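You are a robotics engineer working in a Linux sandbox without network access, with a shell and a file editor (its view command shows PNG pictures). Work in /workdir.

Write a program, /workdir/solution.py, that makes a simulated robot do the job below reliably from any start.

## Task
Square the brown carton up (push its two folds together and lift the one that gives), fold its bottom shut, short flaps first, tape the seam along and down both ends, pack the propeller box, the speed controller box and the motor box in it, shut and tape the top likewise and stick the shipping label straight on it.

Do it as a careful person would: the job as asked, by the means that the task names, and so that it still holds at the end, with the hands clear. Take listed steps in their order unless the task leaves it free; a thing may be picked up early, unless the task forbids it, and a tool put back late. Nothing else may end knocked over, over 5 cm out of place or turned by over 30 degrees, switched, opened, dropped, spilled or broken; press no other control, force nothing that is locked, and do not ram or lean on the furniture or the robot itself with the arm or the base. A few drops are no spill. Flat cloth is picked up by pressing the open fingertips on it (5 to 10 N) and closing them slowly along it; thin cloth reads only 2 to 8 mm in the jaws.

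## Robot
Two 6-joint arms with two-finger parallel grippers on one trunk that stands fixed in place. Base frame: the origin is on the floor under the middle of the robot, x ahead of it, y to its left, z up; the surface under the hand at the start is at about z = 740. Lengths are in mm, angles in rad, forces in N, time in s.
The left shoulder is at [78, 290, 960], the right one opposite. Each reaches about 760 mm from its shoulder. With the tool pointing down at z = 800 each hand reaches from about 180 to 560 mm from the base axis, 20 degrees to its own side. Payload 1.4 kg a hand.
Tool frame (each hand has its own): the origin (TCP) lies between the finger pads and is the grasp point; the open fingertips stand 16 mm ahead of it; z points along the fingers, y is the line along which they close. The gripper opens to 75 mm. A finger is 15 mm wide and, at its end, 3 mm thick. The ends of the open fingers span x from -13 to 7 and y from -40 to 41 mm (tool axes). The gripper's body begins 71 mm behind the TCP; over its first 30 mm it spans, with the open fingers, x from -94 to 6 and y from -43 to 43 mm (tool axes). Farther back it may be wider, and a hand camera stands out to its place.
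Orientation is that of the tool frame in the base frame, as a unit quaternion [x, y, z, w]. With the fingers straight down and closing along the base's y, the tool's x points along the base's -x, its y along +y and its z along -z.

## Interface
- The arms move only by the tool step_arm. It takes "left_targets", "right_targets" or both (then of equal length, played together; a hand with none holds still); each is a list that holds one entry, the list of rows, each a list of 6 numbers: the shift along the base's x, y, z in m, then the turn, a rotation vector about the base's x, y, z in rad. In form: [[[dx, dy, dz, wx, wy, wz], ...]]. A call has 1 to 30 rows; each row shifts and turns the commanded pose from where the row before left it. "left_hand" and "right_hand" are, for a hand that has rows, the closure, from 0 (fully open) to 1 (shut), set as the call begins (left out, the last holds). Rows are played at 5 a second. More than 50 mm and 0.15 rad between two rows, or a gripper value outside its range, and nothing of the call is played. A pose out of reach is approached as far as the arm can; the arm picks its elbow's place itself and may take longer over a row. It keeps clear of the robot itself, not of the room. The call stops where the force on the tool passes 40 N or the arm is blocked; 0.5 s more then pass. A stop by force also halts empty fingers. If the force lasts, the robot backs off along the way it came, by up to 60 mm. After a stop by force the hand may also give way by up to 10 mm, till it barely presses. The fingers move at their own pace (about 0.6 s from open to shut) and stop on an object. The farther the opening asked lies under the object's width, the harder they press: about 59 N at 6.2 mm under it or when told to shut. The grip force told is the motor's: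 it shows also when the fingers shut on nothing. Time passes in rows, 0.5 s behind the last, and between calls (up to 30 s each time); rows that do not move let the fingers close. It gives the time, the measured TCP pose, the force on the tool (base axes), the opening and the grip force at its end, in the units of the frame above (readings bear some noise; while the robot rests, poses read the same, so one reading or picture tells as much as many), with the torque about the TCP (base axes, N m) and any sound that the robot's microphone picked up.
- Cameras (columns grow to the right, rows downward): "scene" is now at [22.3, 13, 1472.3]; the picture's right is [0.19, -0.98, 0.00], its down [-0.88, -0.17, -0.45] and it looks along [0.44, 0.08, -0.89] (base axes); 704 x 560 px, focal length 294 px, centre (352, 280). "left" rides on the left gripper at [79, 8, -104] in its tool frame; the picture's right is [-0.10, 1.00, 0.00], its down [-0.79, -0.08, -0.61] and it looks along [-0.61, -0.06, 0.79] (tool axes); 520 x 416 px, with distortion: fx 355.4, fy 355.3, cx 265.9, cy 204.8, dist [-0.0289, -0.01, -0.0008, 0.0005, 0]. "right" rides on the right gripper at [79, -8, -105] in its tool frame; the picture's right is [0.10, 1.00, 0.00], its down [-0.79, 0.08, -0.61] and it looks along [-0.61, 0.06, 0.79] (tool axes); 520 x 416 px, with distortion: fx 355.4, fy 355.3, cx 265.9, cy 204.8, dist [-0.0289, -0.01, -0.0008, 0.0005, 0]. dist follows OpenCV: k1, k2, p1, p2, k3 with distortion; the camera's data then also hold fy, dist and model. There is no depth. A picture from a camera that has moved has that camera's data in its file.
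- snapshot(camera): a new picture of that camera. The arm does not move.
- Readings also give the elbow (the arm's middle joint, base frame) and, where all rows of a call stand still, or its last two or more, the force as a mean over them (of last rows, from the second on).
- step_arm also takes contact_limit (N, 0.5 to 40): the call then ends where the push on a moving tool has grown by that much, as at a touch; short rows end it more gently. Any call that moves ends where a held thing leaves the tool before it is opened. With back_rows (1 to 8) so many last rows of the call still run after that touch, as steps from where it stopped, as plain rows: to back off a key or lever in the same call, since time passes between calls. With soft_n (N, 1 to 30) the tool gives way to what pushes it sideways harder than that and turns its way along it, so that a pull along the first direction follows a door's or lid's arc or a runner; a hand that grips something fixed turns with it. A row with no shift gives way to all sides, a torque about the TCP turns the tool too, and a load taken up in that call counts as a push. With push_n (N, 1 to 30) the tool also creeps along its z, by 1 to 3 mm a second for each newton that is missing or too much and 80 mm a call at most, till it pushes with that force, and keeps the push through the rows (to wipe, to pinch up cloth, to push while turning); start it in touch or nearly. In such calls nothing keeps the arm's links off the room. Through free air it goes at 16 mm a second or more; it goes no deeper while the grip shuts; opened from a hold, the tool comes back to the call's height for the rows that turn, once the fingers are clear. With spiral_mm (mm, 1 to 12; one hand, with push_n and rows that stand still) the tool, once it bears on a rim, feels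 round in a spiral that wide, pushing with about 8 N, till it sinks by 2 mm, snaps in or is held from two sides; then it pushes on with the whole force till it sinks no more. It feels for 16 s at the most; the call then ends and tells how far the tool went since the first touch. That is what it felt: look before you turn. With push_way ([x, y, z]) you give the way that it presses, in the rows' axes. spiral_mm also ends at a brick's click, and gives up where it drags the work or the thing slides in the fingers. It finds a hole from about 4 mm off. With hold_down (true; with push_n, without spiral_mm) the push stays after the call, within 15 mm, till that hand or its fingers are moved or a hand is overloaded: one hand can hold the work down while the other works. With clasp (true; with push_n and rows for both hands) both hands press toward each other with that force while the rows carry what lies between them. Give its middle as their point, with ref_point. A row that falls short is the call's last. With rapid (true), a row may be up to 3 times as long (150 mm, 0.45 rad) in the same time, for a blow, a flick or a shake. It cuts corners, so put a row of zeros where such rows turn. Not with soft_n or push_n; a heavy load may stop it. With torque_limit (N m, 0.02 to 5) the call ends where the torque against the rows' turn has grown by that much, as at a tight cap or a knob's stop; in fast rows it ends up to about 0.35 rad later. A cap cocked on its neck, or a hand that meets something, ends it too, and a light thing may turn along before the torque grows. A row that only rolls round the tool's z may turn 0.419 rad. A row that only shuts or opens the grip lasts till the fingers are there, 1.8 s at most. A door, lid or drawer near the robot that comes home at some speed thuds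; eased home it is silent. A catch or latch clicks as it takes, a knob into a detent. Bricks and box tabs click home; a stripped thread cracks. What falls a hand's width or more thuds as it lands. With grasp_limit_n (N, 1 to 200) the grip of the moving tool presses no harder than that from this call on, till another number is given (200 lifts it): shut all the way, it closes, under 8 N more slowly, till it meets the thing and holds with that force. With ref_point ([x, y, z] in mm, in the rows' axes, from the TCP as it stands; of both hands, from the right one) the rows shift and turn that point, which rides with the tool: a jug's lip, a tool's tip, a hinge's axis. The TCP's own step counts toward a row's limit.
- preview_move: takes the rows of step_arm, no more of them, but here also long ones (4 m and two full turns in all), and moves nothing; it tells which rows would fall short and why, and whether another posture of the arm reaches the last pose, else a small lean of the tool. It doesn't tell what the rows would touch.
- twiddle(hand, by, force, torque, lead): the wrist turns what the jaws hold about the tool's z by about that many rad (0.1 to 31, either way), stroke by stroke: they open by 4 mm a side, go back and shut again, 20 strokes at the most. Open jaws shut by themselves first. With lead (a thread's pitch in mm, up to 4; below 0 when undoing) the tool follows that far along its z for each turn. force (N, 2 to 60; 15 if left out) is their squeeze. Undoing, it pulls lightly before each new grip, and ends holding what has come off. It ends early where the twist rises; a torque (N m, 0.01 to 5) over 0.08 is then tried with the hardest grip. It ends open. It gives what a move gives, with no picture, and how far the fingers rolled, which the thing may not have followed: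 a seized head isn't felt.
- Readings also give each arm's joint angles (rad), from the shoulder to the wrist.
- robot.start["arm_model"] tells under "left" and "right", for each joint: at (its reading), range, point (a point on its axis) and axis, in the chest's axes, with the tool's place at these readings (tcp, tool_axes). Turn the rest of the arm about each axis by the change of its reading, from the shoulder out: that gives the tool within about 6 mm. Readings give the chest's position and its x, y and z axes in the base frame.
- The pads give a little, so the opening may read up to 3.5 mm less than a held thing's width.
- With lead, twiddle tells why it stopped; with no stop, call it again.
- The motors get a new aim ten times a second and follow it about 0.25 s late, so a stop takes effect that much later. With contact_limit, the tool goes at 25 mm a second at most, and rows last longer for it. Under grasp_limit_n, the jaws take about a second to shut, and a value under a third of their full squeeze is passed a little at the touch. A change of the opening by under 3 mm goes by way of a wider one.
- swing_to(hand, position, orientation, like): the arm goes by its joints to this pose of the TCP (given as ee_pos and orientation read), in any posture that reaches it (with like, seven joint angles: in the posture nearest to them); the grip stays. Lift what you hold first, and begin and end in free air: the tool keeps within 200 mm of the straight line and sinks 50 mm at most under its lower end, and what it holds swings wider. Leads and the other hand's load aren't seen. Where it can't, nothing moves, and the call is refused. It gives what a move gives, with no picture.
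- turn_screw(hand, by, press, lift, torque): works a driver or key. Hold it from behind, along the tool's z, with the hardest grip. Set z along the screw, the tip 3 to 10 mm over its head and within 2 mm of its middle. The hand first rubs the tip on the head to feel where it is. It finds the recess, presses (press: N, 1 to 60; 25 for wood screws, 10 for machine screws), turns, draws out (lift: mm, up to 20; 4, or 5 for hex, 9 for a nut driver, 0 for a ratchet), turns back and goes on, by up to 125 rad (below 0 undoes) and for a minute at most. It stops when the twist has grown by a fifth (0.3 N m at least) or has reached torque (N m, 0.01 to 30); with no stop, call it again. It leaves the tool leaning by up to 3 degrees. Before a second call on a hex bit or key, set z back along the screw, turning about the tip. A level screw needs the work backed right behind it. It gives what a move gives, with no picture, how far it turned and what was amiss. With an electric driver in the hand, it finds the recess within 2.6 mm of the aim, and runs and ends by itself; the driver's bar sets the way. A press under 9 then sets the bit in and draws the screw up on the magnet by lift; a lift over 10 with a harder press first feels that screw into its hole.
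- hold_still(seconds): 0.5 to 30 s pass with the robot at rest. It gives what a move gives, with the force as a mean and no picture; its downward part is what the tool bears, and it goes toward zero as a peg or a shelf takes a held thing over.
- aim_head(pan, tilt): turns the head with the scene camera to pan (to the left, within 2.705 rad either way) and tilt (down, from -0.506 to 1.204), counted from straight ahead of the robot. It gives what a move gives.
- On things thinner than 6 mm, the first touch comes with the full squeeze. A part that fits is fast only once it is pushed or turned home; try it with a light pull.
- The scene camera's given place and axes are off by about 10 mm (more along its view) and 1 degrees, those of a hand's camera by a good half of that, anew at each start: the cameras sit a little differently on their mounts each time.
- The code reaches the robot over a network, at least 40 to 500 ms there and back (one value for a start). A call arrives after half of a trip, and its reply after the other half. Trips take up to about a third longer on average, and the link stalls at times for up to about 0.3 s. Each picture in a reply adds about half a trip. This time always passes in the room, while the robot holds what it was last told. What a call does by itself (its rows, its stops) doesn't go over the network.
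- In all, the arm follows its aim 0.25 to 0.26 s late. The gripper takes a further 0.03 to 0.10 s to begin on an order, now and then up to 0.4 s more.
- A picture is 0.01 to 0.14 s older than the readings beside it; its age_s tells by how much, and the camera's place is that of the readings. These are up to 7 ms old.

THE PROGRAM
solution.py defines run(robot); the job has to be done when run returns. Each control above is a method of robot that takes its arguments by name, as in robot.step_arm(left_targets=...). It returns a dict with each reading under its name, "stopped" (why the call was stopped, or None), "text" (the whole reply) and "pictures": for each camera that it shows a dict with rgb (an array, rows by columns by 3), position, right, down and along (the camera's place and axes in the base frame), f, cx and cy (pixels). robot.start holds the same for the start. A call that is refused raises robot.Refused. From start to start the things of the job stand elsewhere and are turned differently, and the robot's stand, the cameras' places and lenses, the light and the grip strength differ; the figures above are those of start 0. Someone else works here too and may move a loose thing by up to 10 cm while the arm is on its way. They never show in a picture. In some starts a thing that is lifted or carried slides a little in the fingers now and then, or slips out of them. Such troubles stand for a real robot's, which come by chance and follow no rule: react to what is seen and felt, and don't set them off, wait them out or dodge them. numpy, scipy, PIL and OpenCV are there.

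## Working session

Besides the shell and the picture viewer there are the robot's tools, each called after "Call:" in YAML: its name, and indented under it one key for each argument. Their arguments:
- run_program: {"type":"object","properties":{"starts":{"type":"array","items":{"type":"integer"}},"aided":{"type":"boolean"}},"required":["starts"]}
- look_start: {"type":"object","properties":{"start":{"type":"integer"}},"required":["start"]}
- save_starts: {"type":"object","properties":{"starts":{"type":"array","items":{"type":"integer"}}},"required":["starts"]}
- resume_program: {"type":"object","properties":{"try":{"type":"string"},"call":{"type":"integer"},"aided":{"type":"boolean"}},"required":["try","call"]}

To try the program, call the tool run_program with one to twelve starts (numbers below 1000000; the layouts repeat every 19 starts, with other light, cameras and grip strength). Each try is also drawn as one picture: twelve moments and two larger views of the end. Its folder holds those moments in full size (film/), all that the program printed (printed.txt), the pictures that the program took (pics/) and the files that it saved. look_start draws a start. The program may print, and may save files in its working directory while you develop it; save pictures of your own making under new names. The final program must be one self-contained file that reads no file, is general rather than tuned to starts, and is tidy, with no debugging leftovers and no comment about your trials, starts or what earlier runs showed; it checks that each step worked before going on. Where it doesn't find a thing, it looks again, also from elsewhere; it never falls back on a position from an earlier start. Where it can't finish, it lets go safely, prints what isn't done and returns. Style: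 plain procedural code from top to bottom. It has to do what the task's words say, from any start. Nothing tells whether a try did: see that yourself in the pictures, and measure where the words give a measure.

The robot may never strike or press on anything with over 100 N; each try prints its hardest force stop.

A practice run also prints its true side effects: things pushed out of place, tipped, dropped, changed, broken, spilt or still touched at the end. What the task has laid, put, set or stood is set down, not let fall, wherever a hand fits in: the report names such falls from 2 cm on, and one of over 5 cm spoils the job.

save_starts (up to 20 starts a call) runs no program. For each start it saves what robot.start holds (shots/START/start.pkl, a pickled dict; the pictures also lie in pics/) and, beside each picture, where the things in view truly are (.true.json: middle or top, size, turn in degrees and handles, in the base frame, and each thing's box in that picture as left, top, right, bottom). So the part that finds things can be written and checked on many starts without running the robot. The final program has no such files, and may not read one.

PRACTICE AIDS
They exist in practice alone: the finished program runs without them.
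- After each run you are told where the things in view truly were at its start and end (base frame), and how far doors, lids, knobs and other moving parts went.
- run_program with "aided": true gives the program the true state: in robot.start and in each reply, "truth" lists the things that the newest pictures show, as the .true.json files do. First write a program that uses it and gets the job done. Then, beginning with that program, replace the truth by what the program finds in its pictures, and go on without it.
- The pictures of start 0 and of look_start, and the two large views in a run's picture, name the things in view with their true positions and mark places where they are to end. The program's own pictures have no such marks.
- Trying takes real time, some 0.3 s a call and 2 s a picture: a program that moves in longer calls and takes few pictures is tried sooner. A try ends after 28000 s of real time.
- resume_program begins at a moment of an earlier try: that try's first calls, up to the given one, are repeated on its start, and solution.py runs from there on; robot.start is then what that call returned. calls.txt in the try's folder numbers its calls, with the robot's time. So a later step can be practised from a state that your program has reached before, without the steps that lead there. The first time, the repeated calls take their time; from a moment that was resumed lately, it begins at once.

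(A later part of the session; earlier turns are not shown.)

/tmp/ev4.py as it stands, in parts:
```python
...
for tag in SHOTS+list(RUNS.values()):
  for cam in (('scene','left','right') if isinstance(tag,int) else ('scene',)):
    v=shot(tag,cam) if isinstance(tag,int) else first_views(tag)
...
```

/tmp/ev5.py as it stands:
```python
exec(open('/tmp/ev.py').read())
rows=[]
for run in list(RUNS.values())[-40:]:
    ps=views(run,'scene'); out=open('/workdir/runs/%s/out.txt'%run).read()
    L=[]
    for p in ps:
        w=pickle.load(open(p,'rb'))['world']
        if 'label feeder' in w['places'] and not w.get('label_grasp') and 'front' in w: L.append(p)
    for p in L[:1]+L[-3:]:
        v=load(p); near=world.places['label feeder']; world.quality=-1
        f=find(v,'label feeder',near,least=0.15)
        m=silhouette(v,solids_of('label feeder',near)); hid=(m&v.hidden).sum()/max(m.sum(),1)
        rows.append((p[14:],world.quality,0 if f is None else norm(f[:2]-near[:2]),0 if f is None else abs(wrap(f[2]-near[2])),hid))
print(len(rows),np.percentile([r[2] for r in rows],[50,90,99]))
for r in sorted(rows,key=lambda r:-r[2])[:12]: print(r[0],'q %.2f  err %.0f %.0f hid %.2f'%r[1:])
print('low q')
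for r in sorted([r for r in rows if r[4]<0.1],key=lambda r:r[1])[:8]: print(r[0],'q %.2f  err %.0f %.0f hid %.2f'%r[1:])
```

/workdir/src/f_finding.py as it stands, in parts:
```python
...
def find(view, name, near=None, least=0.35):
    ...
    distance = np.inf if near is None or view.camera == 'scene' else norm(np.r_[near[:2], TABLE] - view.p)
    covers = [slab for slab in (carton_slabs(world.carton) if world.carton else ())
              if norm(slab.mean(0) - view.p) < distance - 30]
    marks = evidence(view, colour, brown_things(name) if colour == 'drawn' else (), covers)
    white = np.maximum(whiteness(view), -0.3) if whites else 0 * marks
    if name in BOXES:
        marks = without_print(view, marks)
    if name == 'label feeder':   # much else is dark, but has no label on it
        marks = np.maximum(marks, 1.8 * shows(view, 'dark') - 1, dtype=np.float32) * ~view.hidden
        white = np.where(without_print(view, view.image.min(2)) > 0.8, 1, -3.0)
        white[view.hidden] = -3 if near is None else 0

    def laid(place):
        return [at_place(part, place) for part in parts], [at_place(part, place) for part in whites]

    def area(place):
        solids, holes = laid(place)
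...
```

```bash
cd /workdir; sed -i "s/np.maximum(marks, 1.8 \* shows(view, 'dark') - 1, dtype/np.maximum(marks, 1.5 * shows(view, 'dark') - 0.7, dtype/" src/f_finding.py; sed -i "s/(('scene','left','right') if isinstance(tag,int) else ('scene',))/('scene',)/" /tmp/ev4.py; (timeout 570 python3 /tmp/ev5.py > /tmp/o1.txt 2>&1 &); timeout 570 python3 /tmp/ev4.py; sleep 5; cat /tmp/o1.txt | head -8; sed -n 36,85p src/f_finding.py
```

```text
1034 scene q 0.24  err 42 120 hid 0.49 [609.5 138.1  97.5]
0 scene q 0.24  err 214 44 hid 0.56 [449.7 358.1 -44. ]
1091 scene q 0.24  err 101 124 hid 0.69 [673.1 158.1 102. ]
29 scene q 0.21  err 109 28 hid 0.80 [565.4 -70.   40.5]
1073 scene q 0.21  err 115 56 hid 0.72 [642.3  43.4  80.5]
17 scene q 0.20  err 282 42 hid 0.50 [391.3 338.1 -42.1]
1075 scene q 0.16  err 664 122 hid 0.32 [ 360.1 -502.5 -112.5]
1049 scene q 0.16  err 616 36 hid 0.91 [ 591.4 -562.6   51.5]
1016 scene q 0.16  err 615 26 hid 0.55 [ 470.  -556.3   51.5]
5 scene q 0.15  err 112 88 hid 0.79 [697.7  96.3  94. ]
1094 scene q 0.14  err 647 138 hid 0.30 [ 379.2 -489.8 -129. ]
1072 scene q 0.13  err 68 108 hid 0.40 [638.9 144.4  85.8]
1066 scene q 0.12  err 675 141 hid 0.68 [ 400.3 -558.3 -141. ]
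1083 scene q 0.11  err 306 172 hid 0.84 [ 215.9   39.3 -171.9]
visible 115 median q 0.77
   1077 scene q 0.47  err 8 1 hid 0.00
   1098 scene q 0.50  err 14 1 hid 0.00
   1043 scene q 0.52  err 14 2 hid 0.00
   064_start128 scene q 0.54  err 2 0 hid 0.00
   1015 scene q 0.61  err 17 1 hid 0.10
   1062 scene q 0.62  err 6 2 hid 0.00
   059_start63 scene q 0.63  err 6 1 hid 0.00
   061_start108 scene q 0.63  err 9 1 hid 0.00
   1089 scene q 0.64  err 8 0 hid 0.09
   064_start121 scene q 0.65  err 19 1 hid 0.00
160 [ 0.7  1.7 69. ]
050_start8/views/0587_scene.pkl q 0.57  err 69 114 hid 0.00
050_start8/views/0604_scene.pkl q 0.57  err 69 114 hid 0.00
050_start8/views/0588_scene.pkl q 0.57  err 69 114 hid 0.00
059_start69/views/0579_scene.pkl q 0.69  err 10 2 hid 0.00
064_start132/views/0614_scene.pkl q 0.48  err 4 1 hid 0.33
053_start42/views/0627_scene.pkl q 0.57  err 3 0 hid 0.29
051_start57/views/0544_scene.pkl q 0.36  err 3 1 hid 0.13

def whiteness(view):
    """Evidence for white paper, which is brighter than the table around it."""
    level = (np.clip(view.image.max(2), 0, 2) * 127).astype(np.uint8)
    around = cv2.medianBlur(level, 61 if view.camera == 'scene' else 181) / 127
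    white = without_print(view, view.image.min(2)) > 1.08 * around
    return np.where(view.hidden | view.glare, 0, np.where(white, 1, -1)).astype(np.float32)


def find(view, name, near=None, least=0.35):
    """Where a thing is in a view, or None if it is not seen well enough; in doubt it has stayed near."""
    colour, parts, whites, yaws = looks_of(name)
    distance = np.inf if near is None or view.camera == 'scene' else norm(np.r_[near[:2], TABLE] - view.p)
    covers = [slab for slab in (carton_slabs(world.carton) if world.carton else ())
              if norm(slab.mean(0) - view.p) < distance - 30]
    marks = evidence(view, colour, brown_things(name) if colour == 'drawn' else (), covers)
    white = np.maximum(whiteness(view), -0.3) if whites else 0 * marks
    if name in BOXES:
        marks = without_print(view, marks)
    if name == 'label feeder':   # much else is dark, but has no label on it
        marks = np.maximum(marks, 1.5 * shows(view, 'dark') - 0.7, dtype=np.float32) * ~view.hidden
        white = np.where(without_print(view, view.image.min(2)) > 0.8, 1, -3.0)
        white[view.hidden] = -3 if near is None else 0

    def laid(place):
        return [at_place(part, place) for part in parts], [at_place(part, place) for part in whites]

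    def area(place):
        solids, holes = laid(place)
        size = scorer(view, np.maximum(marks, ~view.glare), np.vstack(solids), 12)
        return size(solids, holes) + 0.25 * size(holes)

    def doubt(place):
        return pull and pull * min(norm(place[:2] - near[:2]) / 25, 1)

    def is_credible(place):
        if near is None:   # a first sight has to be of the whole thing
            return (np.abs(project(view, np.vstack(sum(laid(place), []))) - view.centre) < view.centre).all()
        return name != 'label feeder' or norm(place[:2] - near[:2]) < 130

    def fit(starts, reach, steps):
        around = np.vstack([at_place(np.vstack(parts), place) for place in starts])
        coloured, blank = scorer(view, marks, around, reach), scorer(view, white, around, reach)

        def score(place):
            solids, holes = laid(place)
            return coloured(solids, holes) + (0.5 * blank(holes) if whites else 0) - doubt(place)
        return [climb(score, start, steps, 4) for start in sorted(starts, key=score)[-4:]]

    anchors, count = [part.mean(0) for part in parts], 4 if colour in ('slate', 'drawn') else 2
```

```bash
cd /workdir; cat /tmp/n9.py; cat dev/dall.sh; cat src/j_carton.py
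```

```text
exec(open('/workdir/dev/at.py').read())
import sys
def print(*a): sys.stdout.write(' '.join(map(str,a))+'\n')
at('064_start124',228)
def gives(job,places):
    out=[]
    for part in job:
        for style,poses in part.items():
            g=np.zeros(len(places))
            for pose in poses:
                for hand in HANDS:
                    if hand in pose:
                        P=on_the_way(pose,places,None); goal=placed(pose[hand],P); q,m=solve(hand,goal)
                        aims=q+outer_torques(chain(hand,q),goal)/STIFFNESS
                        g=np.maximum(g,(m>0)*(norm(chain(hand,aims)[0]-chain(hand,q)[0],axis=1)-5*norm(goal.force,axis=1)))
            out.append(round(g.max()))
    return out
tubes=[Carton(ZERO,t,90.0,np.repeat([90.0*(t>INVERTED),0],4)) for t in range(4)]
flat=Carton(np.array([400.,-200,0]),0,2.0,np.zeros(8))
print('square',gives(squaring(flat)[:3],SQUARING_PLACES))
for t in (1,3):
    print('short',gives(short_folding(tubes[t]),FOLDING_PLACES)); print('taping',gives(taping(tubes[t]),TAPING_PLACES))
print('turn',gives(turning(tubes[1]),TURNING_PLACES))
print('label',gives(labelling(tubes[3]),LABELLING_PLACES))
S=spots_for('tape gun')
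for g in grasps_for('tape gun'): print('gun',gives([{0:[{'right':holding('tape gun',g)}]}],S))
#!/bin/bash
# dall.sh seed layouts...
export OMP_NUM_THREADS=1 OPENBLAS_NUM_THREADS=1; seed=$1; shift; printf '%s\n' "$@" | xargs -P2 -I{} python3 /workdir/dev/dry3.py {} $seed 2>&1 | cut -c1-230


# ------------------------------------------------------------------ moving the carton

# For a quarter turn the hands tilt the carton in the air, set its edge down and let it roll on.
LIFT, TILT_IN_AIR, LAST_TILT = 22, 60, 80
GRIP_OFFSET = {FLAT: (-12, 0, 18), INVERTED: (-25, 0, 10), LYING: (-22, 0, 18), UPRIGHT: (0, 0, 20)}


def work(*poses, **options):
    """Move the hands through poses that are given about the carton's place."""
    move(**options, **{hand: [placed(pose[hand], pose.get('place', world.carton.place)) for pose in poses]
                       for hand in HANDS if hand in poses[0]})


def approach(pose):
    """Travel to a pose close to the carton, and check that the carton is still there."""
    travel(**{hand: placed(pose[hand], world.carton.place) for hand in HANDS if hand in pose})
    make_sure_of_carton()


def hovering(pose, back, up=0):
    return {key: backed(value, back, up) if key in HANDS else value for key, value in pose.items()}


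def lag(hand):
    """By how much a hand falls short of its goal, about the carton's place."""
    return Rz(-world.carton.place[2]) @ (world.arms[hand].goal.p - measured(hand).p)


def is_lifted(carton, turn):
    """The carton is lifted to turn it, and when it stands as an open tube, which sliding would skew."""
    return turn or (carton.turns % 2 and carton.flaps[:4].max() < 60)


def rolling_shift(carton, tilt):
    """How far behind its place a tilted carton has to be to roll down into that place."""
    slabs, landing = carton_slabs(carton._replace(place=ZERO)), max(tilt, TILT_IN_AIR)
    shift = (slabs[:4, :, 2].mean() - TABLE) * (sin(landing) - 1) - slabs[..., 0].max() * cos(landing)
    return shift * min(tilt / TILT_IN_AIR, 1) * AHEAD


def sliding_goal(hand, carton, pitch, lean, out):
    """Shut fingertips against a fold of the flat carton, or against an end wall of the square one."""
    R = tool(0, pitch, SIDE[hand] * lean)
    if carton.wall < 60:
        reach = LENGTH / 2 + WIDTH / 2 * cos(carton.wall)
        risen = hand == 'right' and carton.wall > 7
        height = TABLE + tip_depth(R, UP) + risen * WIDTH * sin(carton.wall - 2)
    else:
        reach = LENGTH / 2 + CARD
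        height = carton_slabs(carton)[:4, :, 2].mean() + (15 if carton.turns == UPRIGHT else 0)
    return Goal(height * UP - (reach + tip_depth(R, LEFT) + out) * SIDE[hand] * LEFT, R, TIP)


def lifting_goal(hand, carton, pitch, lean, out, tilt):
    """Open fingertips against an end wall of the tilted carton."""
    walls = carton_slabs(carton._replace(place=ZERO, turns=carton.turns + tilt / 90))[:4]
    p = walls.mean((0, 1)) + Ry(tilt) @ GRIP_OFFSET[carton.turns] + rolling_shift(carton, tilt)
    R = tool(0, pitch - min(tilt, TILT_IN_AIR), SIDE[hand] * lean, SIDE[hand] * 90)
    return Goal(p - (LENGTH / 2 + CARD + out) * SIDE[hand] * LEFT, R, HEEL, 52.0)


def clasp_goal(hand, carton, style, tilt=0, out=0, up=0, squeeze=0, down=0):
    lifted, pitch, lean = style
    if lifted:
        goal = lifting_goal(hand, carton, pitch, lean, out, tilt)
    else:
        goal = sliding_goal(hand, carton, pitch, lean, out)
    return shifted(goal, up * UP, force=squeeze * SIDE[hand] * LEFT - down * UP)


def standing_off(carton):
    return {'out': 12, 'up': 40} if carton.wall < 60 else {'out': 26, 'up': 15}


def carrying(carton, turn=0):
    """The job of taking the carton between both hands to a place, maybe with a quarter turn."""
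    lift = LIFT * is_lifted(carton, turn)
    if turn:
        pitches, leans = (46, 52, 40, 58, 34, 64, 28, 70, 22, 78), [50]
    elif carton.wall < 60:   # fingertips that point the way they go dig into the table
        pitches, leans = (0, 12) if carton.place[0] < 420 else (0, 12, 25, 40), (0, 15, -15)
    elif lift:
        pitches, leans = (30, 15, 45, 0, 60), [50]
    else:
        pitches, leans = (15, 30, 45, 0), (35, 50)
    styles = [(lift, pitch, lean) for lean in leans for pitch in pitches]
    stages = [(0, 0, 0), (1, turn * LAST_TILT, 0)] + [(share, turn * share * TILT_IN_AIR, lift)
                                                      for share in (1, 0.5, 0)[:2 + bool(lift)]]

    def poses(hand, style):
        return ([{hand: clasp_goal(hand, carton, style, tilt, up=up, squeeze=4), 'share': share}
                 for share, tilt, up in stages]
                + [{hand: clasp_goal(hand, carton, style, tilt, **standing_off(carton)), 'share': share}
                   for share, tilt, up in stages[:2]])
    body = [{'body': carton_body(carton._replace(turns=carton.turns + tilt / 90),
                                 rolling_shift(carton, tilt) + up * UP), 'share': share}
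            for share, tilt, up in [(1, 90 * turn, 0), (1, turn * TILT_IN_AIR, 0)] + stages[3:]]
    return [{style: poses(hand, style) for style in styles} for hand in HANDS] + [{None: body}]


def turning(carton):
    return carrying(carton, 1)


def plan_carry(job, places, turn=0):
    """The carton as it will stand at the best of some places for a job, and the ease of that place."""
    carton = world.carton
    after = carton._replace(turns=(carton.turns + turn) % 4)
    easy = job_ease(job(after), places) * (places[:, 0] > min(world.front, 285) + 45 + 35 * (after.turns % 2))
    good = easy > 0
    if good.any():
        getting_there = job_ease(carrying(carton, turn), places[good], carton.place)
        easy[good] = np.minimum(easy[good], getting_there + 0.1)
    place, easy = choose(places, easy)
    return after._replace(place=place), easy


def clear_way(job, places, turn):
    """Choose where to take the carton and clear the way; gives it as it will stand, and the styles."""
    for _ in range(6):
        carton = world.carton
        after, easy = plan_carry(job, places, turn)
        if easy < 0.15:
            after, easy = plan_carry(carrying, TURNING_PLACES if turn else (places + carton.place) / 2, turn)
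        if easy < 0.15:
            break
        styles, room = best_styles(carrying(carton, turn), after.place, carton.place)
        if not make_room(np.vstack([room, best_styles(job(after), after.place)[1]])):
            return after, styles
        survey()
    raise Trouble('there is no place for the carton')


def catch_up():
    """Aim beyond by as much as the drag of the carton has held the hands back."""
    R, sideways = Rz(world.carton.place[2]), (lag('left') + lag('right'))[1] / 2
    short = {hand: R @ [lag(hand)[0], sideways, 0] for hand in HANDS}
    if 5 < max(norm(by) for by in short.values()) < 45:
        move(step=5, rest=2, **{hand: shifted(world.arms[hand].goal, short[hand]) for hand in HANDS})


def carry(job, places, turn=0):
    """Take the carton, with a quarter turn or none, to a place that is cleared for a job."""
    after, styles = clear_way(job, places, turn)
    carton, tilt = world.carton, turn * LAST_TILT

    def pose(share, *args, **options):
        both = {hand: clasp_goal(hand, carton, style, *args, **options) for hand, style in zip(HANDS, styles)}
        return {**both, 'place': carton.place + share * (after.place - carton.place)}

    # The fingertips bear lightly on the table beside the flat carton, lest they ride over it.
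    lift, bearing = LIFT * is_lifted(carton, turn), 1.0 * (carton.wall < 7)
    squeeze = 5 if lift else 3 if carton.wall < 60 else 4.5
    approach(pose(0, **standing_off(carton)))
    work(pose(0, out=10, up=6 * bearing), rest=2)
    settle(*HANDS, within=3)
    if bearing:
        work(pose(0, out=10, down=bearing), step=3, rest=2)
    work(pose(0, squeeze=1, down=bearing), step=4, rest=2)
    work(pose(0, squeeze=squeeze, down=bearing), rest=2)
    if abs(lag('left')[1] - lag('right')[1]) > 20:
        raise Trouble('the hands do not hold the carton')
    world.maybe = [after]
    held = {'up': lift, 'squeeze': squeeze, 'down': -0.5 if lift else bearing}
    work(*[pose(share, turn * share * TILT_IN_AIR, **held) for share in np.linspace(0, 1, 10)],
         step=10, turn=3.5, rest=2)
    world.carton, world.maybe = after, [carton]
    if lift:
        work(pose(1, turn * TILT_IN_AIR, squeeze=squeeze), step=5, rest=2)
    else:
        catch_up()
    if turn:
        work(*[pose(1, angle, squeeze=3, down=1) for angle in np.linspace(TILT_IN_AIR, tilt, 4)],
             step=5, rest=2)
    work(pose(1, tilt), pose(1, tilt, out=10, up=6 * bearing), step=5)
    work(pose(1, tilt, **standing_off(carton)))
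    world.maybe = []
    park()
    world.maybe = [carton]
    survey()


def stands_well(job, places, moves):
    """Whether the carton is well enough placed for a job; less is asked after each move."""
    easy = job_ease(job(world.carton), world.carton.place[None])[0]
    return easy > 0.8 or easy > max(0.1, plan_carry(job, places)[1] - 0.25 - 0.2 * moves)


def arrange(job, places):
    """Bring the carton to where a job can be done and clear the way; gives the styles to do it in."""
    moves = 0
    for _ in range(8):
        if stands_well(job, places, moves):
            styles, room = best_styles(job(world.carton), world.carton.place)
            if not make_room(room):
                return styles
            survey()
        elif moves < 4:
            carry(job, places)
            moves += 1
    raise Trouble('there is no place for the carton')


def turn_to(turns, job, places):
    """Roll the carton away from the robot by quarter turns, to end at a place for a job."""
    for _ in range(6):
        if world.carton.turns == turns:
            return
        aim = (job, places) if (world.carton.turns + 1) % 4 == turns else (turning, TURNING_PLACES)
        if plan_carry(*aim, 1)[1] < 0.5:
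            arrange(turning, TURNING_PLACES)
        carry(*aim, 1)
    raise Trouble('the carton does not stand as it should')


# ------------------------------------------------------------------ squaring

def fold_pose(carton, yaws, wall, push=0, down=(0, 0), out=0):
    """The left hand as a stop at the left fold, and the right one at the fold that rises."""
    left = np.array([0, LENGTH / 2 + WIDTH / 2 * cos(carton.wall), TABLE + CARD])
    right = left - (LENGTH + WIDTH * cos(wall)) * LEFT + WIDTH * sin(wall) * UP
    force = push * unit(left - right)
    return {'left': Goal(left + (4 + out) * LEFT - CARD * UP, tool(yaws[0], 0, -48), np.array([-3.0, 3, 16]),
                         0.0, -force[1] * LEFT - down[0] * UP),
            'right': Goal(right - out * LEFT, tool(yaws[1], 0, 45), np.array([-3.0, 6, 16]),
                          6.0, force - down[1] * UP),
            'body': carton_body(carton._replace(wall=wall), (left + right) / 2 * LEFT)}


def squaring(carton):
    def poses(key, yaw):
        way = [fold_pose(carton, (yaw, yaw), wall, push, (4, 0))
               for wall, push in ((2, 10), (60, 6), (110, 5))]
        way.append(hovering(fold_pose(carton, (yaw, yaw), 2, out=8), 0, 25))
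        way.append(hovering(way[0], 60) if key == 'left' else fold_pose(carton, (yaw, yaw), 135, down=(0, 5)))
        return [{key: pose[key]} for pose in way]
    offset = WIDTH / 2 * cos(carton.wall) * LEFT
    return ([{yaw: poses(key, yaw) for yaw in yaws}
             for key, yaws in (('left', (15, 0, 28, 42)), ('right', (0, -12, -22)), ('body', (0,)))]
            + [{style: [{**pose, 'offset': offset} for pose in poses] for style, poses in part.items()}
               for part in carrying(carton._replace(wall=90.0))])


def square_up():
    """Push the folds together, lift the right one and bend it well past square, as it springs back."""
    if world.carton.wall > 78:
        return
    yaws = arrange(squaring, SQUARING_PLACES)
    carton = world.carton

    def pose(*args, **options):
        return fold_pose(carton, yaws, *args, **options)

    def shape(wall):
        shift = WIDTH / 2 * (cos(carton.wall) - cos(wall)) * LEFT
        return carton._replace(place=carton.place + Rz(carton.place[2]) @ shift, wall=wall)

    def press(walls, forces):
        work(*[{'right': pose(wall, down=(0, force))['right'], 'place': carton.place}
               for wall, force in zip(walls, forces)], rest=2)

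    def unyielded():
        """How much farther apart the hands are than their goals."""
        return (norm(measured('left').p - measured('right').p)
                - norm(world.arms['left'].goal.p - world.arms['right'].goal.p))

    flat = carton.wall < 7
    wall = 2 if flat else carton.wall
    approach(hovering(pose(wall, out=8), 0, 25))
    work(pose(wall, out=8), step=5, rest=2)
    settle(*HANDS, within=3)
    # The leaning fingertips bear down before they push, or they would rise over the folds.
    work(pose(wall, 0, (2.5, flat), out=8), rest=2)
    work(pose(wall, 1, (3.5, 1.5 * flat)), pose(wall, 3.5, (4.5, 2.5 * flat)), step=3, rest=3)
    work(pose(wall, 7, (5, 2 * flat)), rest=2)
    world.maybe = [shape(wall) for wall in range(15, 100, 15)]
    if wall < 22:   # the card stays straight up to a certain push, and then gives all at once
        at_first = unyielded()
        work(pose(max(wall, 9), 9, (5, 0)), pose(max(wall, 16), 11, (5, 0)), step=4)
        for push in np.arange(11, 17, 1.4):
            work(pose(26, push, (push / 2.2, 0)), step=4, rest=3)
            if unyielded() < at_first + 3:
                break
        else:
            work(pose(wall, 3, (4, 1)), step=6)
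            raise Trouble('the fold does not give')
    for wall, push in ((34, 8.5), (45, 6.5), (60, 6), (75, 5.5), (90, 5), (110, 5)):
        if wall > carton.wall:
            if abs(lag('left')[1] - lag('right')[1]) > 30 or abs(lag('right')[2]) > 25:
                raise Trouble('a hand has slipped off its fold')
            work(pose(wall, push, (4, 0)), step=6, rest=2)

    work(pose(114, 1, (2, 6)), step=8)
    work({'left': pose(114)['left']}, {'left': backed(pose(114)['left'], 60)})
    world.carton, world.maybe = shape(114), []
    park(left=5)
    world.maybe = [shape(wall) for wall in (60, 75, 90)]
    press(range(120, 139, 6), (6, 5.5, 5, 4.5))
    wait(5)   # a crease sets the better the longer it is held
    press(range(130, 76, -9), (3.5, 4, 4, 4, 3, 3))
    press([80], [0])
    move(right=backed(world.arms['right'].goal, 15, 15))
    world.carton = shape(88)
    survey()
    if world.carton.wall <= 78:
        raise Trouble('the carton has sprung back')


# ------------------------------------------------------------------ folding the flaps

def upper_flaps(carton):
    """Which flaps are the upper ones: the two short ones by hand, and the near and the far long one."""
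    if carton.turns == INVERTED:
        return {'left': 3, 'right': 1}, (0, 2)
    return {'left': 7, 'right': 5}, (6, 4)


def on_flap(carton, index, angle, radius):
    """The middle of a flap, so far from its hinge, and the direction in which it shuts."""
    flap = carton_slabs(with_flaps(carton, [index], angle)._replace(place=ZERO))[4 + index]
    return (flap[0] + flap[5]) / 2 + radius * unit(flap[2] - flap[0]), unit(flap[0] - flap[1])


def short_flap_goal(hand, carton, pitch, angle, push=1, out=0):
    p, shutting = on_flap(carton, upper_flaps(carton)[0][hand], angle, 59)
    R = tool(0, pitch, SIDE[hand] * 31, SIDE[hand] * 90)
    return Goal(p - (CARD / 2 + tip_depth(R, shutting) + out) * shutting, R, TIP, 0.0,
                push * np.interp(angle, (0, 18, 110, 138), (0.5, 5, 5, 3)) * shutting)


def short_folding(carton):
    def pose(pitch, angle, **options):
        return {hand: short_flap_goal(hand, carton, pitch, angle, **options) for hand in HANDS}
    return [{pitch: [pose(pitch, 138), pose(pitch, 80), pose(pitch, 0), pose(pitch, 0, push=0, out=25),
                     {'body': carton_body(carton)}] for pitch in (4, -6)}]


def fold_short_flaps():
    """Push both short flaps in at once, well past shut."""
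    pitch = arrange(short_folding, FOLDING_PLACES)[0]
    carton, flaps = world.carton, list(upper_flaps(world.carton)[0].values())

    def pose(angle, **options):
        return {hand: short_flap_goal(hand, carton, pitch, angle, **options) for hand in HANDS}

    approach(pose(0, push=0, out=25))
    work(pose(0, push=0, out=10), rest=2)
    settle(*HANDS, within=3)
    world.maybe = [with_flaps(carton, flaps, angle) for angle in (0, 40, 80)]
    for angles in np.array_split(np.arange(-2, 139, 10), 3):
        work(*[pose(angle) for angle in angles], step=6, rest=2)
    wait(22)
    behind = max(norm(lag(hand)) for hand in HANDS)
    work(*[pose(angle, push=0) for angle in range(126, 65, -12)])
    work(pose(66, push=0, out=25))
    if behind > 20:
        raise Trouble('a short flap has not given way')
    world.carton, world.maybe = with_flaps(carton, flaps, 86), [carton]
    survey()
    if world.carton.flaps[flaps].min() <= 62:
        raise Trouble('the short flaps do not stay down')


def pinch_pose(carton, index, angle, bearing=0, jaws=0.0):
    """The left fingers, which come along a long flap from its end and lean with it."""
    p = on_flap(carton, index, angle, 50)[0]
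    down = bearing * (7.2 if carton.turns == INVERTED else 5.5)   # the empty carton tips more easily
    return {'left': Goal(p + 92 * LEFT, tool(0, angle * np.sign(p[0]), -76, -90), ZERO, jaws, -down * UP)}


def standing_flaps(carton):
    """The long flaps that are not yet bent far enough for one hand to press both down."""
    return [index for index in upper_flaps(carton)[1] if carton.flaps[index] < 31]


def long_folding(carton):
    poses = [{'body': carton_body(carton)}]
    for index in standing_flaps(carton):
        poses += [pinch_pose(carton, index, 72, 1), pinch_pose(carton, index, 0, 1),
                  hovering(pinch_pose(carton, index, 0, jaws=34.0), 65),
                  hovering(pinch_pose(carton, index, 44, jaws=24.0), 65)]
    return [{None: poses}]


def bend_long_flaps():
    """Pinch each long flap and bend it in."""
    for index in standing_flaps(world.carton):
        arrange(long_folding, BENDING_PLACES)
        carton, first = world.carton, max(world.carton.flaps[index], 0)

        def pose(*args, **options):
            return pinch_pose(carton, index, *args, **options)

        approach(hovering(pose(first, jaws=34.0), 65))
        work(pose(first, jaws=34.0), rest=2)
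        grip('left', 0.0)
        world.maybe = [with_flaps(carton, [index], 39)]
        work(pose(first, 1))
        for angles in np.split(np.linspace(first, 72, 13)[1:], 6):
            work(*[pose(angle, 1) for angle in angles], turn=2.3)
            if norm(lag('left')) > 18:
                raise Trouble('a long flap does not give way')
        wait(4)
        work(pose(62, 0.8), pose(52, 0.4), pose(44, 0.1), turn=3.5)
        grip('left', 24.0)
        work(hovering(pose(44, jaws=24.0), 65))
        world.carton, world.maybe = world.maybe[0], [carton]
        survey()
        if index in standing_flaps(world.carton):
            raise Trouble('a long flap does not stay bent')
```

```bash
cd /workdir; sed -i 's/-5\*norm(goal.force,axis=1)))/-5*norm(goal.force+9.81*goal.cargo.mass*UP,axis=1)))/' /tmp/n9.py; cat dev/at.py; python3 /tmp/n9.py; grep -n "def gaps" -A12 src/a_geometry.py; awk 'length>110{print FILENAME": "FNR}' src/*.py
```

```text
"""state at a call of a run: world from the last view before it, joints from the log"""
exec(open('/workdir/dev/off.py').read()); exec(open('/workdir/dev/emap.py').read()); exec(open('/workdir/dev/ck.py').read())
_logs={}
def at(run,n):
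    L=_logs.setdefault(run,None) or {e[0]:e for e in pickle.load(open('/workdir/runs/%s/log.pkl'%run,'rb'))}; _logs[run]=L
    p=[p for p in views(run) if int(os.path.basename(p)[:4])<=n][-1]; d=pickle.load(open(p,'rb')); vars(world).update(vars(unplain(d['world']))); world.reply=L[n][3]; vars(world).setdefault('last_resort',False); vars(world).setdefault('random', np.random.default_rng(0)); [vars(a).setdefault('failed', []) for a in world.arms.values()]; return L[n]
def near(run,n,h,k=4,carton=None,cargo=NOTHING):
    e=at(run,n); q=readings(h); S=arm_spheres(h,q,opening(h),cargo); o=[]
    so=[(nm,solids_of(nm,p)) for nm,p in world.places.items()]+[('fix%d'%i,f[None]) for i,f in enumerate(FIXTURES)]+[('table',TABLE_TOP)]+[('slab%d'%i,s[None]) for i,s in enumerate(carton_slabs(carton or world.carton))]
    for nm,s in so:
        g=gaps(S[4:-3],s); o.append((round(g.min()),nm,int(g.argmin())+4))
    print(run,n,h,'q',q.round(2).tolist(),'margin %.2f'%joint_margin(q),sorted(o)[:k+3],'self %.0f'%sphere_gap(S[:-20],S[-6:]))
square [0, 0, 4, 10, 2, 5, 9, 0]
short [13, 11]
taping [36]
short [16, 13]
taping [40]
turn [7, 7, 7, 7, 7, 7, 7, 7, 7, 7, 2, 1, 2, 0, 2, 0, 1, 0, 0, 0, 0]
label [0, 0, 0, 0, 0, 0, 0, 0, 5, 5, 3, 0, 5, 5, 1, 0, 5, 5, 3, 0, 5, 5, 1, 0, 0]
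gun [0]
gun [8]
gun [21]
gun [31]
gun [3]
gun [10]
119:def gaps(spheres, solids):
120-    """The least distance of each sphere (..., 4) from the boxes (n, 8, 3)."""
121-    edges = solids[:, [4, 2, 1]] - solids[:, :1]
122-    axes = unit(edges)
123-    local = (spheres[..., :3] @ axes.reshape(-1, 3).T).reshape(spheres.shape[:-1] + (len(solids), 3))
124-    d = np.abs(local - apply(axes, solids.mean(1))) - norm(edges, axis=2) / 2
125-    return (norm(np.maximum(d, 0), axis=-1) + np.minimum(d.max(-1), 0)).min(-1) - spheres[..., 3]
126-
127-
128-def sphere_gap(a, b):
129-    """The least distance between two sets of spheres."""
130-    d = norm(a[..., :, None, :3] - b[..., None, :, :3], axis=-1)
131-    return (d - a[..., :, None, 3] - b[..., None, :, 3]).min((-1, -2))
```

```bash
cd /workdir; for s in 120 121 127 130 114; do echo "=== $s"; grep -n -i -E "trouble|!!|could not|not where|do not get|missed|STEP" runs/064_start$s/out.txt | cut -c1-200 | head -40; done
```

```text
=== 120
1:STEP 0 find the things cpu 0
44:CHECKPOINT step 1 call 68
45:STEP 1 make room cpu 15
81:CHECKPOINT step 2 call 85
82:STEP 2 square the carton up cpu 46
189:CHECKPOINT step 3 call 138
190:STEP 3 stand it on its head cpu 74
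253:CHECKPOINT step 4 call 165
254:STEP 4 fold the short bottom flaps cpu 89
280:CHECKPOINT step 5 call 179
281:STEP 5 fold the long bottom flaps cpu 92
324:CHECKPOINT step 6 call 214
325:STEP 6 tape the bottom cpu 95
434:CHECKPOINT step 7 call 286
435:STEP 7 turn it upright cpu 105
527:CHECKPOINT step 8 call 327
528:STEP 8 pack the boxes cpu 131
563:      !! right hand : row 1 (row 1: the arm would meet the robot's body; short by 17.0 mm and 0.035 rad)
565:PRINT pack the boxes: the right hand could not follow its way
571:      !! right hand : row 16 (row 16: joint 4 at its end (1 is at the shoulder); short by 11.0 mm and 0.07 rad)
574:PRINT pack the boxes: the right hand could not follow its way
578:      !! right hand : row 1 (row 1: joint 4 at its end (1 is at the shoulder); short by 13.0 mm and 0.087 rad)
580:PRINT pack the boxes: the right hand could not follow its way
607:PRINT pack the boxes: the fingers do not get round the propeller box
773:CHECKPOINT step 9 call 499
774:STEP 9 fold the short top flaps cpu 158
797:CHECKPOINT step 10 call 512
798:STEP 10 fold the long top flaps cpu 160
862:CHECKPOINT step 11 call 558
863:STEP 11 tape the top cpu 168
972:CHECKPOINT step 12 call 631
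973:STEP 12 take the label cpu 174
995:CHECKPOINT step 13 call 647
996:STEP 13 lay the label on the top cpu 177
1014:CHECKPOINT step 14 call 664
1015:STEP 14 press the label down cpu 178
1029:CHECKPOINT step 15 call 675
1030:STEP 15 put the tape gun back cpu 179
=== 121
1:STEP 0 find the things cpu 1
44:CHECKPOINT step 1 call 69
45:STEP 1 make room cpu 18
126:CHECKPOINT step 2 call 117
127:STEP 2 square the carton up cpu 52
202:CHECKPOINT step 3 call 160
203:STEP 3 stand it on its head cpu 66
265:CHECKPOINT step 4 call 188
266:STEP 4 fold the short bottom flaps cpu 82
291:CHECKPOINT step 5 call 202
292:STEP 5 fold the long bottom flaps cpu 84
333:CHECKPOINT step 6 call 237
334:STEP 6 tape the bottom cpu 88
343:PRINT tape the bottom: the tape gun is not where it was seen
461:CHECKPOINT step 7 call 320
462:STEP 7 turn it upright cpu 102
581:CHECKPOINT step 8 call 376
582:STEP 8 pack the boxes cpu 135
748:CHECKPOINT step 9 call 495
749:STEP 9 fold the short top flaps cpu 153
773:CHECKPOINT step 10 call 508
774:STEP 10 fold the long top flaps cpu 155
842:CHECKPOINT step 11 call 555
843:STEP 11 tape the top cpu 163
852:PRINT tape the top: the tape gun is not where it was seen
871:PRINT tape the top: the tape gun is not where it was seen
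1037:CHECKPOINT step 12 call 681
1038:STEP 12 take the label cpu 180
1056:CHECKPOINT step 13 call 693
1057:STEP 13 lay the label on the top cpu 183
1074:CHECKPOINT step 14 call 709
1075:STEP 14 press the label down cpu 184
1089:CHECKPOINT step 15 call 720
1090:STEP 15 put the tape gun back cpu 185
=== 127
1:STEP 0 find the things cpu 0
44:CHECKPOINT step 1 call 68
45:STEP 1 make room cpu 16
106:CHECKPOINT step 2 call 103
107:STEP 2 square the carton up cpu 49
180:CHECKPOINT step 3 call 142
181:STEP 3 stand it on its head cpu 65
246:CHECKPOINT step 4 call 170
247:STEP 4 fold the short bottom flaps cpu 84
271:CHECKPOINT step 5 call 183
272:STEP 5 fold the long bottom flaps cpu 87
313:CHECKPOINT step 6 call 218
314:STEP 6 tape the bottom cpu 91
357:PRINT tape the bottom: the fingers do not get round the tape gun
467:CHECKPOINT step 7 call 319
468:STEP 7 turn it upright cpu 107
557:CHECKPOINT step 8 call 361
558:STEP 8 pack the boxes cpu 133
707:CHECKPOINT step 9 call 465
708:STEP 9 fold the short top flaps cpu 153
731:CHECKPOINT step 10 call 478
732:STEP 10 fold the long top flaps cpu 154
796:CHECKPOINT step 11 call 524
797:STEP 11 tape the top cpu 161
905:CHECKPOINT step 12 call 595
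906:STEP 12 take the label cpu 169
925:CHECKPOINT step 13 call 608
926:STEP 13 lay the label on the top cpu 172
943:CHECKPOINT step 14 call 624
944:STEP 14 press the label down cpu 173
958:CHECKPOINT step 15 call 635
959:STEP 15 put the tape gun back cpu 174
=== 130
1:STEP 0 find the things cpu 0
44:CHECKPOINT step 1 call 68
45:STEP 1 make room cpu 17
82:CHECKPOINT step 2 call 86
83:STEP 2 square the carton up cpu 46
127:      !! stopped in row 5 (left hand): the force on the tool passed its limit at 40 N (the readings are from after the stop); the commanded pose is now the measured one
184:CHECKPOINT step 3 call 139
185:STEP 3 stand it on its head cpu 64
249:CHECKPOINT step 4 call 166
250:STEP 4 fold the short bottom flaps cpu 82
274:CHECKPOINT step 5 call 178
275:STEP 5 fold the long bottom flaps cpu 84
318:CHECKPOINT step 6 call 213
319:STEP 6 tape the bottom cpu 88
458:CHECKPOINT step 7 call 305
459:STEP 7 turn it upright cpu 101
556:CHECKPOINT step 8 call 346
557:STEP 8 pack the boxes cpu 128
712:CHECKPOINT step 9 call 462
713:STEP 9 fold the short top flaps cpu 143
739:CHECKPOINT step 10 call 476
740:STEP 10 fold the long top flaps cpu 144
809:CHECKPOINT step 11 call 523
810:STEP 11 tape the top cpu 150
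925:CHECKPOINT step 12 call 598
926:STEP 12 take the label cpu 158
946:CHECKPOINT step 13 call 611
947:STEP 13 lay the label on the top cpu 160
965:CHECKPOINT step 14 call 627
966:STEP 14 press the label down cpu 161
981:CHECKPOINT step 15 call 638
982:STEP 15 put the tape gun back cpu 162
=== 114
1:STEP 0 find the things cpu 0
44:CHECKPOINT step 1 call 69
45:STEP 1 make room cpu 17
78:CHECKPOINT step 2 call 85
79:STEP 2 square the carton up cpu 48
148:CHECKPOINT step 3 call 122
149:STEP 3 stand it on its head cpu 67
207:CHECKPOINT step 4 call 149
208:STEP 4 fold the short bottom flaps cpu 86
230:CHECKPOINT step 5 call 161
231:STEP 5 fold the long bottom flaps cpu 88
270:CHECKPOINT step 6 call 196
271:STEP 6 tape the bottom cpu 92
374:CHECKPOINT step 7 call 265
375:STEP 7 turn it upright cpu 102
463:CHECKPOINT step 8 call 309
464:STEP 8 pack the boxes cpu 133
619:PRINT pack the boxes: the fingers have missed the motor box
657:CHECKPOINT step 9 call 451
658:STEP 9 fold the short top flaps cpu 153
680:CHECKPOINT step 10 call 463
681:STEP 10 fold the long top flaps cpu 155
720:CHECKPOINT step 11 call 498
721:STEP 11 tape the top cpu 157
830:CHECKPOINT step 12 call 573
831:STEP 12 take the label cpu 164
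850:CHECKPOINT step 13 call 587
851:STEP 13 lay the label on the top cpu 166
866:CHECKPOINT step 14 call 602
867:STEP 14 press the label down cpu 167
880:CHECKPOINT step 15 call 613
881:STEP 15 put the tape gun back cpu 168
```

```bash
cd /workdir; sed -n 545,612p runs/064_start120/out.txt | cut -c1-190; echo ======; sed -n 112,135p runs/064_start130/out.txt | cut -c1-190
```

```text
 336  886 work l [385. -73. 822.] e [ 1.2 -1.6  2.2] [-0.3 -0.6 -0.2] F [-0.5  0.7  0.3] w0
 336  886 work r [ 375. -347.  822.] e [-2.3  1.3 -2. ] [ 0.3  0.6 -0. ] F [ 0.2 -0.2  0.4] w0
 337  891 park l [ 329.  324. 1000.] e [-1.1 -1.6 -0.7] [0.3 0.4 0.5] F [0.1 1.3 0.3] w0
 337  891 park r [ 294. -435. 1000.] e [-1.4  1.2  1.3] [-0.  -0.1 -0.4] F [ 0.1 -0.3 -0.9] w0
 338    FIND scene speed controller box [426.  229.6  -4.2] q 0.80 err [13.  -6.4 -0.2]
 338    FIND scene motor box [ 318.3  303.9 -148.5] q 0.80 err [12.3 -5.1 -0.5]
 338    SEEN T3 [ 381.7 -211.8   -3.8] wall 89 flaps [90 85 89 86  2  1  0  1] q 0.7759607747596061
        TRUE T3 [ 379.5 -207.    -2.4] wall 89 flaps [90 90 90 86  0  0  1  0] known 11101111 res 1.3 err [ 2.1 -4.8 -1.3]
 338  >> arrange packing
      ease max 1.25 at [ 381.7 -211.8   -3.8], n>0.7: 1 of 1
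      << arrange [-1, None]
 339    FIND scene propeller box [ 253.8  139.1 -178.8] q 0.83 err [ 8.8 -4.9 -0.8]
 339  >> relocate propeller box
 340    FIND scene propeller box [ 253.5  139.1 -178.8] q 0.84 err [ 8.5 -4.9 -0.8]
      GRASP propeller box right ease 0.53 [ 254.  139. -179.] [-45.   0. 750.] [-0.3  0.  -1. ]
 340  >> pick propeller box right
 342  904 come_over r [279. 140. 822.] e [-0.1  0.3 -4.9] [ 0.1  0.3 -0.3] F [-0.4 -0.4  1.3] w64
 343    FIND right propeller box [ 253.5  140.6 -179. ] q 0.96 err [ 8.5 -3.4 -1. ]
      !! right hand : row 1 (row 1: the arm would meet the robot's body; short by 17.0 mm and 0.035 rad)
 344  905 pick r [299. 141. 750.] e [-21.1   0.4  68.3] [0.2 0.2 0.3] F [ 11.5   7.6 -22.1] w64
PRINT pack the boxes: the right hand could not follow its way
 344  >> withdraw
 345  907 withdraw l [ 328.  323. 1001.] e [-1.7 -0.5 -0.1] [ 0.2  0.4 -0.2] F [ 0.2  0.5 -0.2] w26
 346  910 withdraw l [ 316.  321. 1069.] e [ 0.8  0.  -0.4] [ 0.3 -0.2 -0.1] F [-0.3  0.3  0.4] w26
 347  912 withdraw r [277. 142. 818.] e [-20.2   0.7  49.1] [-1.8  0.5  1.3] F [ 10.4   7.1 -17.9] w74
 348  914 withdraw r [265. 141. 886.] e [-21.3  11.2  89.8] [ 2.6 -0.3  0.7] F [ 13.6  12.4 -24. ] w74
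      !! right hand : row 16 (row 16: joint 4 at its end (1 is at the shoulder); short by 11.0 mm and 0.07 rad)
 349  918 park r [ 294. -435. 1000.] e [ 98.5 243.1  73.2] [-16.    3.6 103.7] F [  76.5 -130.5 -173.4] w74
 349  918 park l [ 329.  324. 1000.] e [-1.  -2.7 -0.2] [0.  0.2 0.4] F [-0.   1.5  0. ] w26
PRINT pack the boxes: the right hand could not follow its way
 349  >> withdraw
 350  920 withdraw l [ 328.  321. 1000.] e [ 0.1 -1.6 -0. ] [-0.1 -0.  -0. ] F [-0.1  0.8  0. ] w36
 351  922 withdraw l [ 315.  320. 1068.] e [ 0.2 -1.2 -0.2] [-0.1  0.   0.1] F [-0.1  0.6  0.2] w36
      !! right hand : row 1 (row 1: joint 4 at its end (1 is at the shoulder); short by 13.0 mm and 0.087 rad)
 352  923 withdraw r [ 391. -192. 1072.] e [-0.6  0.6 -0.3] [-0.1  0.3  0.5] F [ 0.3 -0.3 -0.2] w74
PRINT pack the boxes: the right hand could not follow its way
 352  >> withdraw
 353  925 withdraw l [ 315.  318. 1068.] e [ 0.5 -1.1 -0.2] [-0.   0.2 -0.1] F [0.  0.6 0.2] w46
 354  926 withdraw l [ 315.  318. 1068.] e [ 0.5 -1.1 -0.2] [-0.   0.2 -0.1] F [0.  0.6 0.2] w46
 355  928 withdraw r [ 391. -191. 1073.] e [-0.3  0.8 -0.2] [0.2 0.2 0.8] F [ 0.  -0.1  0.3] w74
 356  929 withdraw r [ 391. -191. 1073.] e [-0.3  0.8 -0.2] [0.2 0.2 0.8] F [ 0.  -0.1  0.3] w74
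 357  933 park r [ 294. -435. 1000.] e [-5.   3.5 10. ] [-1.  -1.4  2. ] F [ 0.9 -1.2 -6.7] w74
 357  933 park l [ 329.  324. 1000.] e [ 0.4 -1.8 -1.3] [-0.   0.1  0.2] F [-0.2  1.   0.9] w46
 360    FIND scene speed controller box [426.  229.6  -4.2] q 0.80 err [13.  -6.4 -0.2]
 360    FIND scene motor box [ 318.4  304.  -147.6] q 0.80 err [12.4 -5.   0.4]
 360    SEEN T3 [ 381.7 -211.9   -3.8] wall 89 flaps [90 85 89 86  2  1 -1  1] q 0.7797864671382158
        TRUE T3 [ 379.5 -207.    -2.4] wall 89 flaps [90 90 90 86  0  0  1  0] known 11101111 res 1.4 err [ 2.2 -4.9 -1.3]
 360  >> arrange packing
      ease max 1.25 at [ 381.7 -211.9   -3.8], n>0.7: 1 of 1
      << arrange [-1, None]
 361    FIND scene propeller box [ 253.8  139.1 -178.8] q 0.83 err [ 8.8 -4.9 -0.8]
 361  >> relocate propeller box
 362    FIND scene propeller box [ 253.5  139.1 -178.8] q 0.83 err [ 8.5 -4.9 -0.8]
      GRASP propeller box right ease 0.82 [ 254.  139. -179.] [-60.   0. 750.] [-0.3  0.  -1. ]
 362  >> pick propeller box right
 363  945 come_over r [294. 140. 822.] e [-2.5  0.6 -3. ] [-0.2  0.5  0.1] F [ 0.4 -0.1  0.8] w64
 364    FIND right propeller box [ 253.   139.3 -178.6] q 0.99 err [ 8.  -4.7 -0.6]
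 365  949 pick r [313. 141. 750.] e [-7.6 -2.3 14.3] [-0.3  1.4  1.2] F [ 1.5  1.4 -5.2] w64
 366  950 settle r [313. 141. 750.] e [-6.8 -1.9 13.4] [-0.2  1.3  1. ] F [ 1.3  1.3 -4.8] w64
 367  951 settle r [313. 141. 750.] e [-6.5 -1.2 13.4] [0.  1.2 0.6] F [ 1.3  1.2 -4.7] w63
 368  953 settle r [313. 141. 750.] e [-6.3 -0.6 13.4] [0.2 1.2 0. ] F [ 1.3  1.1 -4.6] w64
 369  954 settle r [313. 141. 750.] e [-6.  -0.1 13.4] [ 0.3  1.1 -0. ] F [ 1.2  1.1 -4.6] w64
PRINT pack the boxes: the fingers do not get round the propeller box
 369  >> withdraw
 370  956 withdraw l [328. 323. 998.] e [-0.8  0.  -0.8] [ 0.  -0.1 -0.1] F [-0.1 -0.   0.6] w56
 371  958 withdraw l [ 315.  322. 1066.] e [-0.6  0.1 -1.2] [-0.   0.1 -0.3] F [-0.1 -0.2  0.8] w56
 372  960 withdraw r [309. 141. 763.] e [ 0.3 -2.3  2.3] [-0.1 -0.1  0. ] F [-0.2  0.3 -0.7] w73
 373  962 withdraw r [296. 140. 831.] e [ 0.  -0.9 -1.2] [-0.2  0.  -0.3] F [-0.   0.1  0.3] w74
======
  99  213 park l [ 329.  324. 1000.] e [-0.6  0.5 -1. ] [-0.5  0.4  0.6] F [ 0.2 -0.9  0.2] w0
  99  213 park r [ 294. -435. 1000.] e [-2.   3.8 -0.9] [ 0.5 -0.4 -0. ] F [-0.3 -0.4  0.3] w0
 100    FIND scene motor box [556.9 176.9 -72.8] q 0.82 err [-11.1  -5.1   2.2]
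 100    FIND scene tape gun [ 511.9 -585.1   19.2] q 0.70 err [-13.1   0.9   0.2]
 100    SEEN T0 [ 351.3 -312.9   -2.2] wall 2 flaps [ 1 -1  1  0  0  0  0 -1] q 0.5580386073500722
        TRUE T0 [ 362.4 -312.8   -1.9] wall 2 flaps [ 0 -1  0  0  0  0  0  0] known 10111011 res 0.8 err [-11.1  -0.1  -0.3]
      ease max 1.25 at [ 351.3 -312.9   -2.2], n>0.7: 1 of 1
      << arrange [42, -22, 0, (0, 15, 35), (0, 15, 35), None]
 101  220 approach r [ 344. -496.  773.] e [-2.1  1.9 -3.3] [0.1 0.4 0.1] F [ 0.  -0.3  1.1] w6
 101  220 approach l [ 358. -126.  765.] e [-1.1  3.1 -5.4] [0.7 0.5 0.1] F [-0.3  0.1  0.6] w0
 103  222 work l [ 358. -126.  740.] e [ 0.   2.2 -2.6] [0.5 0.4 0.1] F [ 0.2 -0.9 -0.2] w0
 103  222 work r [ 344. -496.  748.] e [-0.6  0.3  1.7] [-0.   0.1  0. ] F [ 0.1  0.1 -0.3] w6
 104  223 settle l [ 358. -126.  740.] e [ 1.  -0.9  1.2] [-0.4 -0.4  0.1] F [-0.4  0.7  0.2] w0
 105  225 work l [ 358. -126.  740.] e [-0.8  2.6 -2.5] [0.4 0.  0.3] F [-0.2  0.3 -2.2] w0
 105  225 work r [ 344. -496.  748.] e [-0.9  0.6  1.1] [ 0.2  0.1 -0.1] F [ 0.2  0.2 -1.4] w6
      !! stopped in row 5 (left hand): the force on the tool passed its limit at 40 N (the readings are from after the stop); the commanded pose is now the measured one
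 106  226 work l [ 358. -134.  740.] e [3.1 4.1 3.3] [-0.5 -0.3  0.3] F [-3.6  6.9  6.7] w0
 106  226 work r [ 345. -488.  748.] e [-1.5 -3.9  1.6] [-0.5 -0.2 -0.5] F [-1.4 -0.6 -0.2] w6
PRINT square the carton up: stopped in row 5 (left hand): the force on the tool passed its limit at 40 N (the readings are from after the stop); the commanded pose is now the measured one
 106  >> withdraw
 107  228 withdraw l [ 361. -130.  743.] e [ 2.3 -3.3  4.4] [-1.  -0.9  0.2] F [-0.9  1.8  0.6] w26
 108  230 withdraw l [ 337. -101.  796.] e [-3.7  4.3 -7.1] [0.9 0.8 0.2] F [-0.2  0.7  1.1] w26
 109  232 withdraw r [ 343. -492.  750.] e [4.  5.6 8.1] [ 2.1 -0.5 -0.8] F [-0.7 -0.7 -2. ] w26
 110  234 withdraw r [ 328. -523.  806.] e [ 2.  -0.4 -1.9] [ 0.1 -0.3  0.1] F [-0.3 -0.5  0.5] w26
```

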